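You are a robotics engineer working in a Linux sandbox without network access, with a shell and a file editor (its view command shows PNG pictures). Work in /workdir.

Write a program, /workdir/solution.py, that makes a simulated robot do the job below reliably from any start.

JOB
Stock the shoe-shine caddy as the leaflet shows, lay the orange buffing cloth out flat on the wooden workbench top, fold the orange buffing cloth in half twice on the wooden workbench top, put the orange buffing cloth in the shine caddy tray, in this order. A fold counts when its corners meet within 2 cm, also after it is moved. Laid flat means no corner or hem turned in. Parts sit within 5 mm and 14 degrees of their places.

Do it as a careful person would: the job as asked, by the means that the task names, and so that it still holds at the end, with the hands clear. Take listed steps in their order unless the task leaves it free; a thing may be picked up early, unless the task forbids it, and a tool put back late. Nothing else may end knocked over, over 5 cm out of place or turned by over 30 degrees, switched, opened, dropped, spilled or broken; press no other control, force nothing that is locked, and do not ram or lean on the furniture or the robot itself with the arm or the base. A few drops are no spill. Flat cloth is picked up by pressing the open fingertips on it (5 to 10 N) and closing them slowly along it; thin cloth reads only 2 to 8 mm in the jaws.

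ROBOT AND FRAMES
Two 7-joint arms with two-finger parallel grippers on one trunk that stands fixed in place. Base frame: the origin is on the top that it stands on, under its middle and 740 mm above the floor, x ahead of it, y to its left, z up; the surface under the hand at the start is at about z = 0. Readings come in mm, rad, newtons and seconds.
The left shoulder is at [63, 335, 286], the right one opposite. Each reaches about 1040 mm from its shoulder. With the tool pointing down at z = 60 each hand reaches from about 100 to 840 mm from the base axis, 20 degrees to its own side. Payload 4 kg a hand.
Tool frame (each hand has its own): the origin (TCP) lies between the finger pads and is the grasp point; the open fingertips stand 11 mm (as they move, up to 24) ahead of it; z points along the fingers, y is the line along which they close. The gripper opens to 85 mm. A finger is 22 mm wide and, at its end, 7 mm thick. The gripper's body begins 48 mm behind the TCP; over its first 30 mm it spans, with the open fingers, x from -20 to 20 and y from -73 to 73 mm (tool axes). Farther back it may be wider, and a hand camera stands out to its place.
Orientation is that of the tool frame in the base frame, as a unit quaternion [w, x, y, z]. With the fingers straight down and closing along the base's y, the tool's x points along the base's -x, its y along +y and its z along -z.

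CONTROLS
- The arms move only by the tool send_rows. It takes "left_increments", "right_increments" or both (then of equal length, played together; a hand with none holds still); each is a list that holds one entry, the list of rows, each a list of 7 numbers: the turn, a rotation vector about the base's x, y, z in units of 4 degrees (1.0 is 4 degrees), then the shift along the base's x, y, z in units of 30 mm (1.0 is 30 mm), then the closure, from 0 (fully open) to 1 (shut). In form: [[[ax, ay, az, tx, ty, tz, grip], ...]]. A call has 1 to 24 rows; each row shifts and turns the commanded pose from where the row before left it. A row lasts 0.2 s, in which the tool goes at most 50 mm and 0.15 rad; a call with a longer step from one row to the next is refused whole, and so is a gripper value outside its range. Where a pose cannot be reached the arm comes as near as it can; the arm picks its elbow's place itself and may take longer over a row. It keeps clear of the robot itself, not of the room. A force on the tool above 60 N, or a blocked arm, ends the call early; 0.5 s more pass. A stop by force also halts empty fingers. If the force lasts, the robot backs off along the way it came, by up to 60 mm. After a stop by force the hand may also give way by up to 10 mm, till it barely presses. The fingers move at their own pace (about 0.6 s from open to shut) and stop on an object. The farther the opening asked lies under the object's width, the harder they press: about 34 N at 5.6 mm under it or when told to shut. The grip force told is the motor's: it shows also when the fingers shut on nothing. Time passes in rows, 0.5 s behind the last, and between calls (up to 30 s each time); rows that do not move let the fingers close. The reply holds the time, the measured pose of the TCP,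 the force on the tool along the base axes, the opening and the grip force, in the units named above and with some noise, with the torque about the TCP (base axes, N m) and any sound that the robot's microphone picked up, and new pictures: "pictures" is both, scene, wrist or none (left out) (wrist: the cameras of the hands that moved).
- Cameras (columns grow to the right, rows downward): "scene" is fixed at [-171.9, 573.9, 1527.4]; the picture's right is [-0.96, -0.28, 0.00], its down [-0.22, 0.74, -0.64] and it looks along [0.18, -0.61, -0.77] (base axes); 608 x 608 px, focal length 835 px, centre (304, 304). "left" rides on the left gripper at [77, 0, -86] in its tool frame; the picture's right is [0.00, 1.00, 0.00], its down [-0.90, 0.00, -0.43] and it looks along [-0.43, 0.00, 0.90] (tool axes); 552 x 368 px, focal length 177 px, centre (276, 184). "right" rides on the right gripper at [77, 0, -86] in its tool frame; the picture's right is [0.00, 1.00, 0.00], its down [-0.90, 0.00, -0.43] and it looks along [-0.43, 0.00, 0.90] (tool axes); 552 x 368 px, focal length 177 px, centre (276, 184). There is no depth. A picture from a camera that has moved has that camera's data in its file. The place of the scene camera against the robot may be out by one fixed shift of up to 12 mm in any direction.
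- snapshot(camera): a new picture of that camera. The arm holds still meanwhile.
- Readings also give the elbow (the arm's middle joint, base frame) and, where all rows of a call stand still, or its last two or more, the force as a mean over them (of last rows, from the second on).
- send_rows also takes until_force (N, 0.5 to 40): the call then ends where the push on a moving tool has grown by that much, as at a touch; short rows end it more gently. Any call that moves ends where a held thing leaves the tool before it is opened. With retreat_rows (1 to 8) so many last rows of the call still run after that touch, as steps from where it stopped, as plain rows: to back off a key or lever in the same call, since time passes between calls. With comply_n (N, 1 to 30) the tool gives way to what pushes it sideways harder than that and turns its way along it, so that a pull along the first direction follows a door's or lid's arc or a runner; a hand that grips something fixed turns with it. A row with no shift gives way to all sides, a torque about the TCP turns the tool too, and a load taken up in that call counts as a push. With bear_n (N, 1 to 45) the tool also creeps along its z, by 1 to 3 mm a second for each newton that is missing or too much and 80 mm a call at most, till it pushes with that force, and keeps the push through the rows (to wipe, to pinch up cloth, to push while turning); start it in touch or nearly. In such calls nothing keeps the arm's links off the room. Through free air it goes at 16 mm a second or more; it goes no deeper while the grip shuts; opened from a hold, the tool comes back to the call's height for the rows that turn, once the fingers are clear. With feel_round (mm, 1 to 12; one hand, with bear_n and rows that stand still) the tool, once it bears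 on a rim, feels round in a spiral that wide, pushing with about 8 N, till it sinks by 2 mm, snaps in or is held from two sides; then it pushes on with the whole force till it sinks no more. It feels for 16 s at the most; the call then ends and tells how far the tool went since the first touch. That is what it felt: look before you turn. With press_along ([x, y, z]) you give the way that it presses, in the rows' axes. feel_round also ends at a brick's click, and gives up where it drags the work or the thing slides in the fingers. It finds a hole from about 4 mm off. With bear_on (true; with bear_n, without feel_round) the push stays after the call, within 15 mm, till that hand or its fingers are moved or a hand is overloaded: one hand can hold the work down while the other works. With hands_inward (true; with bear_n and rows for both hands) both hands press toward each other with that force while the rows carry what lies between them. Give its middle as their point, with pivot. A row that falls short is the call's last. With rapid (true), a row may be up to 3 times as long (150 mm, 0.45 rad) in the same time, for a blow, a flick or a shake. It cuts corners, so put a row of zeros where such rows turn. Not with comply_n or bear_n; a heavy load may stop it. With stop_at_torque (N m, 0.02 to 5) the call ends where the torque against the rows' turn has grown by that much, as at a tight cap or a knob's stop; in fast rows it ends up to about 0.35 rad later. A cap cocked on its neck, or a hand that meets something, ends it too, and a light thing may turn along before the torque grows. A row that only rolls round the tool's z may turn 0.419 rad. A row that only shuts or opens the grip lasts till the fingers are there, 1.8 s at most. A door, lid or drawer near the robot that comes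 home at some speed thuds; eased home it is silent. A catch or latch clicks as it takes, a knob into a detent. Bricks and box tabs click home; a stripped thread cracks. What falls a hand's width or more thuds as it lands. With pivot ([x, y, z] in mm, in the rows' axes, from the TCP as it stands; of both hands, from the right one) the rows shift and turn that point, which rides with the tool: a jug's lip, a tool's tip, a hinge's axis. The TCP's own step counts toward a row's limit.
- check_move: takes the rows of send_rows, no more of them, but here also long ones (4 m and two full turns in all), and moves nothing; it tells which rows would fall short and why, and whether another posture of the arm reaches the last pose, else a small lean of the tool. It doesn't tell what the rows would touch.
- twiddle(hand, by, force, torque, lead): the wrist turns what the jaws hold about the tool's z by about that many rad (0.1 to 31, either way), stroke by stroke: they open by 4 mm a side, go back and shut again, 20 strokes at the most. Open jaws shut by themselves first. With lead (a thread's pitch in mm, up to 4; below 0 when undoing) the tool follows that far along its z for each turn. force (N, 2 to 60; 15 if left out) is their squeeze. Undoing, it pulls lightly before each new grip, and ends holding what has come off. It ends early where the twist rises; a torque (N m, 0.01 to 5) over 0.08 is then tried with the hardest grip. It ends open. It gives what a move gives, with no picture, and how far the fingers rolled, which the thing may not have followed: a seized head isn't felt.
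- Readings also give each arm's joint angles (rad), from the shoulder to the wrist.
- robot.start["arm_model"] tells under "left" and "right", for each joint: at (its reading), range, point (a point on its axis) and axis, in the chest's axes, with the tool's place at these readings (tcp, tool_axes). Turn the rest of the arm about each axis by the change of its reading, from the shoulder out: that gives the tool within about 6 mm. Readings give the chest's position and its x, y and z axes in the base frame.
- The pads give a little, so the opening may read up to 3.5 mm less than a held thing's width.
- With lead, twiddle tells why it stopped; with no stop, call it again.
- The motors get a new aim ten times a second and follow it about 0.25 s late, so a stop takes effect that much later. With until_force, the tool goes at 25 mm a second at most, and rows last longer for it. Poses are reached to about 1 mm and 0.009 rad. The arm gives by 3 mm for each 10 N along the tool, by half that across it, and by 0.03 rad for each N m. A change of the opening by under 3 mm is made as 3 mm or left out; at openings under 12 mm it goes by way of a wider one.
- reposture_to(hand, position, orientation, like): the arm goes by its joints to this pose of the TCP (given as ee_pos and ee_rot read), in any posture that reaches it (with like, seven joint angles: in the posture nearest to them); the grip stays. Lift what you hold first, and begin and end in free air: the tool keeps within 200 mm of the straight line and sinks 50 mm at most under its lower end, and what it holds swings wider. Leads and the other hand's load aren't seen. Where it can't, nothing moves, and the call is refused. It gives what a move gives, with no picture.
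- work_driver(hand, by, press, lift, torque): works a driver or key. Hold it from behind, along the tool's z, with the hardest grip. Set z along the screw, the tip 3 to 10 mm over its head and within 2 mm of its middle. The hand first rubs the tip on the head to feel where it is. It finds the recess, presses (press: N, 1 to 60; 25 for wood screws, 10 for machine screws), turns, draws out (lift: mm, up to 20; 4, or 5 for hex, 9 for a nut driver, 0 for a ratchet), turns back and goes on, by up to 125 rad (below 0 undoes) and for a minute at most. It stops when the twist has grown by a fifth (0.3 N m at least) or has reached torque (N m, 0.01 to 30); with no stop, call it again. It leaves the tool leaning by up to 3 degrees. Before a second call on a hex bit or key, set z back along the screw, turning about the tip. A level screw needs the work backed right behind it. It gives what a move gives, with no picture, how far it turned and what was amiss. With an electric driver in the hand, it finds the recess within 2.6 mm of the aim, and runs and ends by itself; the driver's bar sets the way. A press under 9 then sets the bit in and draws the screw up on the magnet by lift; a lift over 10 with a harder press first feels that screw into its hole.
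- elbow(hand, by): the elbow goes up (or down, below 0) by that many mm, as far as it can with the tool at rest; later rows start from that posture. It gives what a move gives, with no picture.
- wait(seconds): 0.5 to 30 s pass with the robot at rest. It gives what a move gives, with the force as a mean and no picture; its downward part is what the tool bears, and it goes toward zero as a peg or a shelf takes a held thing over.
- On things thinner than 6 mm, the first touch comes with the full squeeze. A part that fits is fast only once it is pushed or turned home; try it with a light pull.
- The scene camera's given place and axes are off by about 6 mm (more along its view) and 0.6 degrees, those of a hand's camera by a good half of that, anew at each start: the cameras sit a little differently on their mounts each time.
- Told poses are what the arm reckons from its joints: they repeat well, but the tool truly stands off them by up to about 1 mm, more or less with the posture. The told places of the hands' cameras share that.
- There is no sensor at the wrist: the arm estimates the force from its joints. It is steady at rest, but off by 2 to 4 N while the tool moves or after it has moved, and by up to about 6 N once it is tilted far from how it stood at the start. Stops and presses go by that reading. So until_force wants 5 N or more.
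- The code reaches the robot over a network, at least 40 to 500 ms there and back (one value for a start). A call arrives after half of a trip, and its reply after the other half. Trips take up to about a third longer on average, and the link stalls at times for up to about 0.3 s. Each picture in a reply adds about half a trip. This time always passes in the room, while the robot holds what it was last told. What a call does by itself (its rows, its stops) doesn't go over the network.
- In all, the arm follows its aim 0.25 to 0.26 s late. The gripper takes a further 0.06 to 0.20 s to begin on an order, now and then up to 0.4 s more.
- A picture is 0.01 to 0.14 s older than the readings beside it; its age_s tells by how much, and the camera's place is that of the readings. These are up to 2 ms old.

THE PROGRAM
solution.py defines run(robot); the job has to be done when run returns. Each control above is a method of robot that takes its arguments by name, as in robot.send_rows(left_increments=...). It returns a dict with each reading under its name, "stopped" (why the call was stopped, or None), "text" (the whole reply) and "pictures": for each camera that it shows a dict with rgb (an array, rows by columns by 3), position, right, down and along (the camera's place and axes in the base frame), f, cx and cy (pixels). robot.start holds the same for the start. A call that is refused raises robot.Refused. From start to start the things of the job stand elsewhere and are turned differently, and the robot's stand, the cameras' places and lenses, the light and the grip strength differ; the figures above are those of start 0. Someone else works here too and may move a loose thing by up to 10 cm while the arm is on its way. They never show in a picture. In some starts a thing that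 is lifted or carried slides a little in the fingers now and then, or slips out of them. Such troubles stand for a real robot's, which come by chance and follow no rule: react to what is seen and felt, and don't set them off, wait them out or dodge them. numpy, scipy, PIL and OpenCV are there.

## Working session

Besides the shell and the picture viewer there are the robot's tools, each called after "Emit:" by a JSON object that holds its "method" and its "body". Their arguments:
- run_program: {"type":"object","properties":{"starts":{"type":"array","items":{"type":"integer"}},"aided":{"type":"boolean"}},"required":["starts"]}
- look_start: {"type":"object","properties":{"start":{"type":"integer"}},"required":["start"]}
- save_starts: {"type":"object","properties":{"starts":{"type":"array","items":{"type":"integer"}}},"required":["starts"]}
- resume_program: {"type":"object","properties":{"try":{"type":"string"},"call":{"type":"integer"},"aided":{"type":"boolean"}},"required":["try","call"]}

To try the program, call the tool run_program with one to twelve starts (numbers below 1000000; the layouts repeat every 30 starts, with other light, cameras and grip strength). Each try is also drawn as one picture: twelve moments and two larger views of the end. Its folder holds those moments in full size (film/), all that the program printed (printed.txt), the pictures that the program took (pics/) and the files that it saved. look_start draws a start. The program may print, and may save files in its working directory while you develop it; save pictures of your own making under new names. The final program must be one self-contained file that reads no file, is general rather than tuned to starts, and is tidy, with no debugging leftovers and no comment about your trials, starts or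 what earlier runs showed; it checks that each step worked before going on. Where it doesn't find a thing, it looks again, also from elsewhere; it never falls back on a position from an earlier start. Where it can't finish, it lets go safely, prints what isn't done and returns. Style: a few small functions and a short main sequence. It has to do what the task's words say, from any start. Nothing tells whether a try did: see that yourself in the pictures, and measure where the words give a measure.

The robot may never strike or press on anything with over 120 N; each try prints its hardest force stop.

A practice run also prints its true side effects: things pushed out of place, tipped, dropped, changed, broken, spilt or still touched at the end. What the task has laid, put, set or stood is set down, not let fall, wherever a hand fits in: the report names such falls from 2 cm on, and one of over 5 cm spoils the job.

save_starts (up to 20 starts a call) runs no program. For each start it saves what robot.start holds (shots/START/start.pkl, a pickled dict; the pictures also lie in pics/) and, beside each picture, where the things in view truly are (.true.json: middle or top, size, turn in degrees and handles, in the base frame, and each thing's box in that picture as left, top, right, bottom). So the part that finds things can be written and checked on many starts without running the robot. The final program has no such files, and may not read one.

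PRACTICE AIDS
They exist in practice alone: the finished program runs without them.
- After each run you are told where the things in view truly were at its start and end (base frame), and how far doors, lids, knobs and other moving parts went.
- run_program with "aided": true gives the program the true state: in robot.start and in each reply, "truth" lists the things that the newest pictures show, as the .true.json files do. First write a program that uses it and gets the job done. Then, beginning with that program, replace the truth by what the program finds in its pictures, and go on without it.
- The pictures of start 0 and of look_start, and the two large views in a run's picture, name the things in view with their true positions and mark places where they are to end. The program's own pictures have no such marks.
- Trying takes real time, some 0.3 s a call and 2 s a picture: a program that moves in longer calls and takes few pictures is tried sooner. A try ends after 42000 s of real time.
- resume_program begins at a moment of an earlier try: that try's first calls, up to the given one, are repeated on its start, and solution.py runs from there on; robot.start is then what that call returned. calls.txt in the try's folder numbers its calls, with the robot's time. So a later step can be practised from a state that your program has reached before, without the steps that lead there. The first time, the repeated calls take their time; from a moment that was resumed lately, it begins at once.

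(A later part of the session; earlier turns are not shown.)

```bash
cd /workdir && ls dev && wc -l dev/p*.py dev/x_*.py solution.py
```

```text
base.py
chain.py
chain2.py
e1.py
e2.py
e3.py
e4.py
e5.py
e6.py
e7.py
e8.py
e9.py
ex.sh
free.py
grid.py
kin.py
last.sh
lib.py
maps.py
mk.sh
mkc.sh
mks.sh
mock.py
mont.py
montage.py
mounts.pkl
old_p5.py
old_p5b.py
old_p5c.py
old_p5d.py
p0_head.py
p1_view.py
p2_arm.py
p3_find.py
p4_stock.py
p4b_leaflet.py
p5_cloth.py
rect.py
res.sh
s1.py
t_cal.py
t_col.py
t_find.py
t_held.py
t_leaf.py
t_m.py
t_m2.py
t_mask.py
t_mast.py
t_mock.py
t_plan.py
t_plan2.py
t_post.py
t_prof.py
t_rec.py
t_stock.py
tops.py
x_cloth.py
x_flat.py
x_fold.py
x_leaf.py
x_note.py
x_pin.py
x_res.py
x_run.py
x_s0.py
x_spy.py
x_stock.py
x_truth.py
    17 dev/p0_head.py
   177 dev/p1_view.py
   242 dev/p2_arm.py
   330 dev/p3_find.py
   196 dev/p4_stock.py
    57 dev/p4b_leaflet.py
   453 dev/p5_cloth.py
    28 dev/x_cloth.py
    56 dev/x_flat.py
   156 dev/x_fold.py
    14 dev/x_leaf.py
    35 dev/x_note.py
    21 dev/x_pin.py
    10 dev/x_res.py
    39 dev/x_run.py
     2 dev/x_s0.py
    44 dev/x_spy.py
    12 dev/x_stock.py
    65 dev/x_truth.py
  1579 solution.py
  3533 total
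```

```bash
cd /workdir && cat dev/p5_cloth.py
```

```text
# ---------------------------------------------------------------- seeing the cloth

SHORT, LONG = 294.0, 315.0
CLOTH = (SHORT * LONG) ** 0.5
V = dict(ear=61, inset=7, fling=True, drop=14, bias=4, drag1=40, drag2=50, gap2=70, tray='corner', two=False)


def cloth_outline(view, bench):
    """The largest orange patch on the bench or in the tray, as evenly spaced points that run anticlockwise round it."""
    image = ((view.tones - bench.wood) @ np.float32([1, 0.6, 0, 0])) * view.free
    for z in (3, 24):
        orange = cv2.GaussianBlur(view.at(image, PLAN.points + UP * (z - 3)), (0, 0), 0.6) * bench.top
        mask = largest_patch(ndimage.binary_opening(orange > 0.3, iterations=6))
        if mask.sum() * PLAN.cell ** 2 < 0.05 * CLOTH ** 2:
            return None
        if not in_caddy(bench.caddy, PLAN.points[mask].mean(0)):
            break
    mask = largest_patch(ndimage.binary_opening(orange > (0.42 + z / 150) * np.median(orange[mask]), iterations=2))
    contour = max(cv2.findContours(mask.astype(np.uint8), cv2.RETR_EXTERNAL, cv2.CHAIN_APPROX_NONE)[0], key=len)
    ring = PLAN.place(ndimage.gaussian_filter1d(contour[:, 0].astype(float), 1.0, axis=0, mode='wrap'))
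    run = np.r_[0, np.cumsum(np.linalg.norm(np.roll(ring, -1, 0) - ring, axis=1))]
    even = np.arange(0, run[-1], 2.0)
    ring = np.stack([np.interp(even, run[:-1], ring[:, k], period=run[-1]) for k in range(3)], 1)
    return ring if area_of(ring) > 0 else ring[::-1]


def area_of(ring):
    return np.cross(ring, np.roll(ring, -1, 0))[:, 2].sum() / 2


def tips_of(ring):
    """The outline's points that stick out: the index of each, its inward bearing and how like a corner it is."""
    def opening(near, far):
        ahead, behind = np.roll(ring, -far, 0) - np.roll(ring, -near, 0), np.roll(ring, far, 0) - np.roll(ring, near, 0)
        return np.arctan2(np.cross(ahead, behind)[:, 2], dot(ahead, behind)) % (2 * np.pi), ahead

    sharp = opening(0, 12)[0]
    (short, ahead), (long, _) = opening(4, 16), opening(4, 36)
    picks = np.flatnonzero((sharp == ndimage.minimum_filter1d(sharp, 21, mode='wrap')) & (sharp < 2.75))
    likeness = np.exp(-((short - np.pi / 2) / 0.45) ** 2) * (0.5 + 0.5 * np.exp(-((long - np.pi / 2) / 0.3) ** 2))
    return [(k, bearing(ahead[k]) + short[k] / 2, likeness[k]) for k in picks]


def edges_of(ring, held):
    """The fairly straight stretches between tips, as (worth, points). Those far from where the cloth was held are hems."""
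    found = []
    for (i, _, first), (j, _, last) in permutations(tips_of(ring), 2):
        points = np.roll(ring, -i, 0)[:(j - i) % len(ring) + 1]
        length, inward = np.linalg.norm(points[-1] - points[0]), np.cross(UP, unit(points[-1] - points[0]))
        depth = (points - points[0]) @ inward
        aside = min(abs((point - points[0]) @ inward) for point in held)
        if length > 185 and -20 < depth.min() and depth.max() < 25:
            found.append((min(length, 290) - 3 * max(length - 325, 0) - 2 * np.ptp(depth) + 0.25 * min(aside, 250) + 45 * (first + last), points))
    return sorted(found, key=lambda edge: -edge[0])


def side_of(ring, a, b, reach):
    """The straight line, as a point and a direction, that the outline follows from near a to near b."""
    way = unit(b - a)
    share, off = (ring - a) @ way / np.linalg.norm(b - a), (ring - a) @ np.cross(UP, way)
    near = ring[(abs(off) < reach) & (abs(share - 0.5) < 0.42)]
    if len(near) < 15:
        return a, way
    return near.mean(0), np.linalg.svd(near - near.mean(0), full_matrices=False)[2][0]


class Sheet:
    """The cloth's outline, with the four-sided figure that fits it and how far the two differ."""

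    def __init__(self, ring):
        corners = np.array([at_height(p, 3) for p in cv2.boxPoints(cv2.minAreaRect(ring[:, :2].astype(np.float32)))])
        corners = corners if area_of(corners) > 0 else corners[::-1]
        for reach in (30, 14, 8):
            sides = [side_of(ring, corners[k - 1], corners[k], reach) for k in range(4)]
            corners = np.array([p + d * np.cross(q - p, e)[2] / (np.cross(d, e)[2] + 1e-9)
                                for (p, d), (q, e) in zip(sides, sides[1:] + sides[:1])])
        edges = np.roll(corners, -1, 0) - corners
        self.ring, self.corners, self.middle = ring, corners, ring.mean(0)
        self.share, self.sides = area_of(ring) / CLOTH ** 2, np.linalg.norm(edges, axis=1)
        self.blunt = np.linalg.norm(ring - corners[:, None], axis=-1).min(1)
        off = abs(np.cross(unit(edges), ring[:, None] - corners)[..., 2])
        self.ragged = np.array([off[off.argmin(1) == k, k].max(initial=0) for k in range(4)])
        self.lacking = min(np.tile([SHORT, LONG], 2) - self.sides, np.tile([LONG, SHORT], 2) - self.sides, key=np.linalg.norm)

    def is_whole(self, lacking):
        """Whether the outline is that of the whole cloth, with no side shorter by more than that."""
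        return self.lacking.max() < lacking and self.lacking.min() > -15 and max(*self.blunt, *self.ragged) < 5 + lacking / 4

    def side(self, k):
        return self.corners[[k, (k + 1) % 4]]

    def edge(self, way):
        """The two ends of the side that faces that way."""
        return self.side(((self.corners + np.roll(self.corners, -1, 0)) @ way).argmax())


def find_cloth(hands, bench, guess, height=440):
    """Looks down on the cloth from over its middle."""
    left, right = hands
    stand_by(left)
    others = [bench.middle + bench.caddy.axes @ [u, v, 0] for u, v in ((0, 0), (0, -200), (300, -200))]
    for _ in range(6):
        out = unit((guess - right.shoulder) * [1, 1, 0])
        swing(right, *right.eased(at_height(guess - 60 * out, height), pointing(bearing(-out)), bench.solids + [left.at_rest()])[:2])
        ring = cloth_outline(right.look(), bench)
        if ring is not None and np.linalg.norm((ring.mean(0) - guess)[:2]) < 70:
            return Sheet(ring)
        if ring is None and not others:
            break
        guess = others.pop(0) if ring is None else ring.mean(0)
    raise Unfinished('the cloth is not to be seen')


# ---------------------------------------------------------------- carrying the cloth

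class Pinch:
    """A place to pinch: the point, the bearing of the ridge into the cloth and the opening to start from.

    Slant is the angle between the ridge and the cloth's trail when it is laid; leeway lists other turns that will do.
    If a way is given, one finger stays on the point and the other comes up to it along that way.
    """

    def __init__(self, edge, inward, inset, gap, slant=np.pi / 2, leeway=(), way=0 * UP):
        self.point = at_height(edge, 1) + inset * heading(inward)
        self.inward, self.gap, self.slant, self.turns, self.slide = inward, gap, slant, np.r_[0, leeway], way * gap / 2


class Carry:
    """A way to move the cloth: each hand's poses, from over its pinch, through the pinch, along its track."""

    def __init__(self, merit, *holds):
        self.merit, self.gap = merit, holds[0][1].gap
        self.poses = {hand: (pos, rot) for hand, _, pos, rot in holds}
        self.slides = np.array([pinch.slide @ rot[1, :, 1] for _, pinch, _, rot in holds])
        self.lane, self.slack, self.flung, self.ear = None, 0, False, 0

    def at(self, k, up=0.0):
        return {hand: (pos[k] + UP * up, rot[k]) for hand, (pos, rot) in self.poses.items()}

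    def rest(self, first):
        return [self.at(k) for k in range(first, len(next(iter(self.poses.values()))[0]))]

    def widen(self, by, first):
        (a, _), (b, _) = self.poses.values()
        step = unit((a - b)[first:] * [1, 1, 0]) * by / 2
        a[first:] += step
        b[first:] -= step


def pinch_poses(hand, pinch, yaws, solids):
    """For each yaw, the best pose in which the fingertips stand on the cloth, and its merit."""
    pitches = np.array([0, 0.2, -0.2, 0.4, -0.4, 0.6, -0.6])
    rot = pointing(yaws[:, None], pitches)
    pos = pinch.point - tip_ahead(pinch.gap) * rot[..., 2] + times(11 * abs(np.sin(pitches)) + 1, UP)
    room = np.min([hand.room(pos + UP * up - pinch.slide, rot, pinch.gap, solids) for up in (0, 80)], axis=0)
    merit = np.where(room > 6, np.minimum(room, 25) - 50 * abs(pitches), -np.inf)
    best = np.arange(len(yaws)), merit.argmax(1)
    return pos[best], rot[best], merit[best]


def holds_for(hand, pinch, track, solids, other=None):
    """A hand's best ways to pinch and then to follow a track (points, turns of the cloth there).

    Other is the pinch and the track of the other hand, to which this one leaves room.
    """
    turns = np.tile(pinch.turns, 2)
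    yaws = pinch.inward + turns + np.repeat([0, np.pi], len(pinch.turns))
    beside = [Solid(other[0].point + UP * 230, [60, 0, 170])] if other else []
    pos, rot, merit = pinch_poses(hand, pinch, yaws, solids + beside)
    kept = merit > -np.inf
    yaws, pos, rot, merit = yaws[kept], pos[kept], rot[kept], (merit - 25 * abs(turns))[kept]
    if not kept.any():
        return pos, rot, merit
    points, others = (np.r_[[at_height(job[0].point, HOVER)], job[1][0]] for job in ((pinch, track), other or (pinch, track)))
    beside = [Solid(others[:, None, None] + UP * 230, [60, 0, 170])] if other else []
    way = hand.eased(points, pointing(yaws[:, None] + np.r_[0, track[1]]), solids + beside, tip_ahead(0), 20)
    pos, rot, room = np.insert(way[0], 1, pos, axis=1), np.insert(way[1], 1, rot, axis=1), way[2].min(1)
    unwinds = abs(np.diff(hand.posture(pos, rot)[1][..., 6])).max(1) > np.pi
    leaning = np.arccos(-rot[..., 2, 2].clip(-1, 1))
    merit = np.where((room > 5) & ~unwinds, merit + np.minimum(room, 25) - 20 * (leaning.mean(1) + leaning[:, -1]), -np.inf)
    best = [k for k in np.argsort(-merit)[:4] if merit[k] > -np.inf]
    return pos[best], rot[best], merit[best]


def carries_for(hands, pinches, tracks, solids):
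    """The ways in which one hand for each pinch can take it along its track."""
    jobs, found, gap = list(zip(pinches, tracks)), [], pinches[0].gap
    if len(jobs) == 1:
        return [Carry(merit, (hand, pinches[0], pos, rot)) for hand in hands for pos, rot, merit in zip(
            *holds_for(hand, *jobs[0], solids + [other.at_rest() for other in hands if other is not hand]))]
    for first, second in (hands, hands[::-1]):
        if unit(first.shoulder - second.shoulder) @ unit(tracks[0][0][-1] - tracks[1][0][-1]) < -0.3:
            continue
        a = holds_for(first, *jobs[0], solids, jobs[1])
        b = holds_for(second, *jobs[1], solids, jobs[0]) if len(a[2]) else a
        if len(b[2]):
            room = apart(first.balls(a[0][:, None], a[1][:, None], gap), second.balls(b[0], b[1], gap)).min(-1)
            merit = a[2][:, None] + b[2] + 0.6 * np.minimum(room, 70)
            i, j = np.unravel_index(np.where(room > 15, merit, -np.inf).argmax(), merit.shape)
            if room[i, j] > 15:
                found.append(Carry(merit[i, j], (first, pinches[0], a[0][i], a[1][i]), (second, pinches[1], b[0][j], b[1][j])))
    return found


def touches_for(hands, pinches, solids):
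    return carries_for(hands, pinches, [(pinch.point[None] + 60 * UP, [0]) for pinch in pinches], solids)


def lanes_on(bench, ahead, turns, shifts=(0, -50, 50)):
    """Places to lay cloth, as (merit, frame): it is drawn in along the frame's x and its held edge ends at the origin."""
    return [(-abs(by) / 5, Frame(*(bench.middle + ahead * heading(yaw) + by * bench.caddy.axes[:, 1])[:2], yaw))
            for yaw in bench.caddy.yaw + np.radians(turns) for by in shifts]


def trailing(hang, drag, drop=12):
    """The way, in a lane's frame, that lays hanging cloth out flat. Its hem touches down at a glancing angle."""
    path = [[-hang - 90, 0, hang + 16], [-hang - 15, 0, hang - 14], [-0.5 * hang - 15, 0, 0.45 * hang], [-25, 0, 26]]
    return np.r_[np.subtract(path, [drag, 0, 0]), [[0, 0, drop]]]


def flinging(hang):
    """The way, a point to a row, that swings hanging cloth out behind and lays it before it swings back."""
    path = np.array([[-62, 112], [-81, 112], [-111, 112], [-76, 108], [-70, 72], [-57, 39], [-37, 29], [-20, 19], [-9, 11]])
    return np.r_[np.insert(path * hang / 100, 1, 0, axis=1) - [20, 0, 0], [[0, 0, V['drop']]]]


def tracks_to(lane, pinches, laying, span):
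    """How the pinches, the left one first, lift the cloth and lay it in the lane; and how far it swings."""
    laying, left, right = lane.world(laying), pinches[0].point, pinches[-1].point
    middle, over, high = at_height((left + right) / 2, 0), at_height(laying[0], 0), UP * (laying[0, 2] + 10)
    centres = np.r_[[middle + 40 * UP, middle + high, (middle + over) / 2 + high], laying]
    shares, tracks = np.interp(np.arange(len(centres)), [1, 3], [0, 1]), []
    widths = np.interp(np.arange(len(centres)), [0, 2], [np.linalg.norm(left - right), span])
    swung = wrapped(lane.yaw + np.pi / 2 - bearing(left - right)) if len(pinches) == 2 else 0
    for side, pinch in zip((1, -1), pinches):
        turned = swung + wrapped(lane.yaw + np.pi + side * pinch.slant - pinch.inward - swung)
        across = heading(lane.yaw + np.pi / 2 + (shares - 1) * swung)
        tracks.append((centres + side * times(widths / 2, across), shares * turned))
    return tracks, swung


def carries_to(lanes, hands, pinches, laying, bench, narrower=0):
    """The ways to lay the cloth in these lanes."""
    found, span = [], np.linalg.norm(pinches[0].point - pinches[-1].point) - narrower
    for (merit, lane), order in product(lanes, [pinches, pinches[::-1]][:len(pinches)]):
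        tracks, swung = tracks_to(lane, order, laying, span)
        twist = sum(abs(turns[-1] - swung) for _, turns in tracks) * (len(tracks) - 1)
        if abs(swung) < 2 and twist < 2:
            for carry in carries_for(hands, order, tracks, bench.solids):
                carry.merit, carry.lane = carry.merit + merit - 8 * abs(tracks[0][1][-1]), lane
                found.append(carry)
    return found


def get_ready(hands, carries):
    """Takes the hands over the pinches of the best carry that the arms can follow, and returns it."""
    for carry in sorted(carries, key=lambda carry: -carry.merit)[:4]:
        if all(swing(hand, *carry.at(0)[hand]) if hand in carry.poses else stand_by(hand) for hand in hands[::-1]) and can_move(*carry.rest(1)):
            return carry
        stand_by(hands[0])
    return None


def holds_cloth(hand):
    return hand.opening == 0 and 0.6 < hand.gap < 25


def press_on(carry):
    """Sets the open fingertips on the cloth. Returns whether they got there."""
    for hand in carry.poses:
        hand.opening = carry.gap
    over, near = ({hand: (pos - slide * rot[:, 1], rot) for (hand, (pos, rot)), slide in zip(carry.at(1, up).items(), carry.slides)}
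                  for up in (80, 5))
    return move(over) and move(near, step=20) and grip(list(carry.poses), carry.gap, rows=4, bear_n=8)


def pinch_up(carry):
    """Presses the open fingertips on the cloth, shuts them and lifts a little."""
    if press_on(carry):
        grip(list(carry.poses), 0, int(carry.gap / 6), carry.slides, bear_n=8)
        move(carry.at(1, up=15), step=10)


def tauten(carry, slack):
    """Draws the hands apart till the cloth between them is straight, and widens the rest of the carry to match."""
    a, b = carry.poses
    way, before = unit((a.pos - b.pos) * [1, 1, 0]), a.force - b.force
    move({a: (a.pos + way * slack / 2, a.rot), b: (b.pos - way * slack / 2, b.rot)}, step=2.5, until_force=7)
    pull = max(0.0, (before - a.force + b.force) @ way / 2)
    carry.widen((a.pos - b.pos - carry.at(5)[a][0] + carry.at(5)[b][0]) @ way - 0.6 * pull, 5)


def lay_down(carry):
    """Pinches the cloth, lifts it, lets it come to rest, lays it and lets go. Returns whether it stayed in hand."""
    hands = list(carry.poses)
    pinch_up(carry)
    note('carry', carry)
    done = all(holds_cloth(hand) for hand in hands) and move(*carry.rest(2)[:4], step=28)
    if done and carry.slack:
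        tauten(carry, carry.slack)
    done = done and move(carry.at(5)) and grip(hands, 0, rows=5)
    note('hang', carry)
    if carry.flung:
        done = done and move(*carry.rest(6)[:-1], step=145, angle=0.4, rapid=True) and move(carry.at(-1), step=12)
    else:
        done = done and move(carry.at(6), step=14) and move(*carry.rest(7), step=18)
    if not done and any(holds_cloth(hand) and hand.pos[2] > 70 for hand in hands):
        move(*carry.rest(2)[-2:], step=24)
    note('laid', carry)
    grip(hands, 36, 3, -carry.slides)
    shift(hands, UP * 36, step=12)
    note('open', carry)
    return done


# ---------------------------------------------------------------- spreading, folding and putting away

def spreads(hands, bench, sheet, held):
    """The ways to hang the cloth up by two places on one edge and lay it out."""
    found, squared = [], sheet.share > 0.75
    for worth, points in edges_of(sheet.ring, held)[:4]:
        if found and worth + 150 < max(carry.merit for carry in found):
            break
        along, length = unit(points[-1] - points[0]), np.linalg.norm(points[-1] - points[0])
        ear = min(V['ear'] + 18, (length - 135) / 2)
        ends = [points[abs((points - points[0]) @ along - run).argmin()] for run in (ear, length - ear)]
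        pinches = [Pinch(end, bearing(along) + np.pi / 2, V['inset'] if squared else 13, 36, 0, way=way) for end, way in zip(ends, (along, -along))]
        hang = (LONG if length < SHORT + 4 else SHORT) - V['inset'] if squared else LONG
        for carry in carries_to(lanes_on(bench, 145, (90, -90)), hands, pinches, flinging(hang) if V['fling'] else trailing(hang, 0, V['drop']), bench, 6):
            carry.merit, carry.slack, carry.flung = carry.merit + worth, 30 if squared else 60, V['fling']
            carry.ear = ear if length > 270 else 0
            found.append(carry)
    return found


def drags(hands, bench, sheet, held):
    """The ways to lift a heap by its edge near a tip, best the one that trailed farthest, and to trail it out."""
    def worth(tip):
        return 60 * tip[2] + min(np.linalg.norm(ring[tip[0]] - point) for point in held)

    ring, found = sheet.ring, []
    path = np.array([[-380, 0, 390], [-330, 0, 350], [-200, 0, 200], [-30, 0, 30], [0, 0, 14]])
    for tip in sorted(tips_of(ring), key=worth, reverse=True)[:4]:
        pinch = Pinch(ring[tip[0]], tip[1], 45, 36, 0, (-0.8, 0.8))
        pinch.point[2] += 18 * in_caddy(bench.caddy, pinch.point)
        for carry in carries_to(lanes_on(bench, 175, (90, -90)), hands, [pinch], path, bench):
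            carry.merit += worth(tip)
            found.append(carry)
    return found


def stroke_apart(hands, by):
    """Presses the shut fingertips on the cloth and strokes outward, which draws the pleats between them out."""
    a, b = hands
    way = unit((a.pos - b.pos) * [1, 1, 0]) * by
    move({a: (a.pos + way, a.rot), b: (b.pos - way, b.rot)}, step=3, bear_n=5)
    shift(hands, UP * 30, step=8)


def smooth_held_hem(carry):
    """Draws out the two ridges that the pinches have left."""
    hands, ends = list(carry.poses), carry.at(-1)
    middle = np.mean([pos for pos, _ in ends.values()], axis=0)
    grip(hands, 0)
    over, near = ({hand: (pos + unit((pos - middle) * [1, 1, 0]) * (carry.ear - 48) + UP * (z - V['drop']), rot)
                   for hand, (pos, rot) in ends.items()} for z in (45, 6))
    if move(over, near, step=12) and grip(hands, 0, rows=4, bear_n=5):
        stroke_apart(hands, 38)


def tug(hands, bench, a, b):
    """Draws a hem out from its two ends. Returns whether the hands could get at them."""
    along = unit(b - a)
    spots = [Pinch(corner + 14 * np.cross(UP, along), bearing(way), 20, 0, leeway=np.array([1, -1, 2]) * np.pi / 4)
             for corner, way in ((a, along), (b, -along))]
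    carry = get_ready(hands, touches_for(hands, spots, bench.solids))
    if carry and press_on(carry):
        stroke_apart(hands, 15)
    rise(hands, bench.solids)
    return carry is not None


def flatten(hands, bench, sheet, held=None):
    """Spreads and smooths the cloth till its outline is that of the whole square."""
    tugs = 0
    for _ in range(24):
        note('flat', sheet)
        if sheet.is_whole(8) and not V.get('again'):
            return sheet
        place = sheet.middle
        if tugs and sheet.is_whole(24) and not sheet.is_whole(8) and tug(hands, bench, *sheet.side(sheet.lacking.argmax())):
            tugs -= 1
        else:
            carry = (held and get_ready(hands, spreads(hands, bench, sheet, held))
                     or get_ready(hands, drags(hands, bench, sheet, held or [sheet.middle])))
            if not carry:
                raise Unfinished('no edge of the cloth is within reach')
            if lay_down(carry):
                place, held, tugs = carry.lane.world([-CLOTH / 2, 0, 0]), [pos for pos, _ in carry.at(-1).values()], 2
                if carry.ear:
                    smooth_held_hem(carry)
            else:
                held = [pos for pos, _ in carry.at(1).values()]
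            rise(hands, bench.solids)
        sheet = find_cloth(hands, bench, place)
    raise Unfinished('the cloth does not lie flat')


def carried(hands, bench, carries):
    """Makes the best of these carries. Returns its lane, or None if the cloth did not get there."""
    carry = get_ready(hands, carries)
    done = carry and lay_down(carry)
    rise(hands, bench.solids)
    return carry.lane if done else None


def first_folds(hands, bench, sheet):
    """The ways to lift the flat cloth by the ends of its middle line and lay it doubled."""
    found = []
    for merit, lane in lanes_on(bench, 75, (90, -90)):
        (ahead_right, ahead_left), (back_left, back_right) = sheet.edge(lane.axes[:, 0]), sheet.edge(-lane.axes[:, 0])
        back = (back_left + back_right - ahead_left - ahead_right) / 2
        left, right = (np.mean(ends, axis=0) + V['bias'] * unit(back) for ends in ((ahead_left, back_left), (ahead_right, back_right)))
        pinches = [Pinch(left, bearing(right - left), 14, 36), Pinch(right, bearing(left - right), 14, 36)]
        found += carries_to([(merit, lane)], hands, pinches, trailing(np.linalg.norm(back) / 2 - 14, V['drag1']), bench)
    return found


def second_folds(hands, bench, sheet, to_crease):
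    """The ways to raise a ridge through both layers across the middle of the strip, lift it and lay it."""
    crease, hems = sheet.edge(to_crease), sheet.edge(-to_crease)
    along = (crease[1] - crease[0] + hems[0] - hems[1]) / 2
    crease, hems, gap = crease.mean(0), hems.mean(0), V['gap2']
    lanes, laying = lanes_on(bench, 100, (0, 180)), trailing(np.linalg.norm(along) / 2 - gap / 2 + 6, V['drag2'])
    if V['two']:
        found = carries_to(lanes_on(bench, 75, (0, 180, 90, -90)), hands, [Pinch(crease, bearing(hems - crease), 15, gap), Pinch(hems, bearing(crease - hems), 22, gap)], laying, bench)
        if found: return found
    return [carry for side in (1, -1) for carry in carries_to(
        lanes, hands, [Pinch(0.42 * crease + 0.58 * hems, bearing(along) + side * np.pi / 2, 0, gap)], laying, bench)]


def stowings(hands, bench, sheet, to_corners, to_crease):
    """The ways to take the folded cloth by its stack of corners and draw it over the rim into the tray."""
    corner, tray = sheet.corners[(sheet.corners @ to_corners).argmax()], bench.caddy.world([0, 36, 0])
    pinch, ahead, turns, hang = Pinch(corner, bearing(sheet.middle - corner), 32, 66, 0), 85, (45, -45, 135, -135), 185
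    if V['tray'] == 'crease':
        a, b = sorted(sheet.edge(to_crease), key=lambda end: -end @ to_corners)
        pinch, ahead, turns, hang = Pinch(0.56 * a + 0.44 * b, bearing(sheet.middle - (a + b) / 2), 20, 76, 0), 62, (0, 90, -90, 180), 130
    lanes = [(0, Frame(*(tray + ahead * heading(yaw))[:2], yaw)) for yaw in bench.caddy.yaw + np.radians(turns)]
    path = np.array([[-hang - 25, 0, hang + 55], [-hang + 10, 0, hang + 2], [-0.45 * hang, 0, 0.45 * hang + 18], [-22, 0, 50], [0, 0, 32]])
    return carries_to(lanes, hands, [pinch], path, bench)
```

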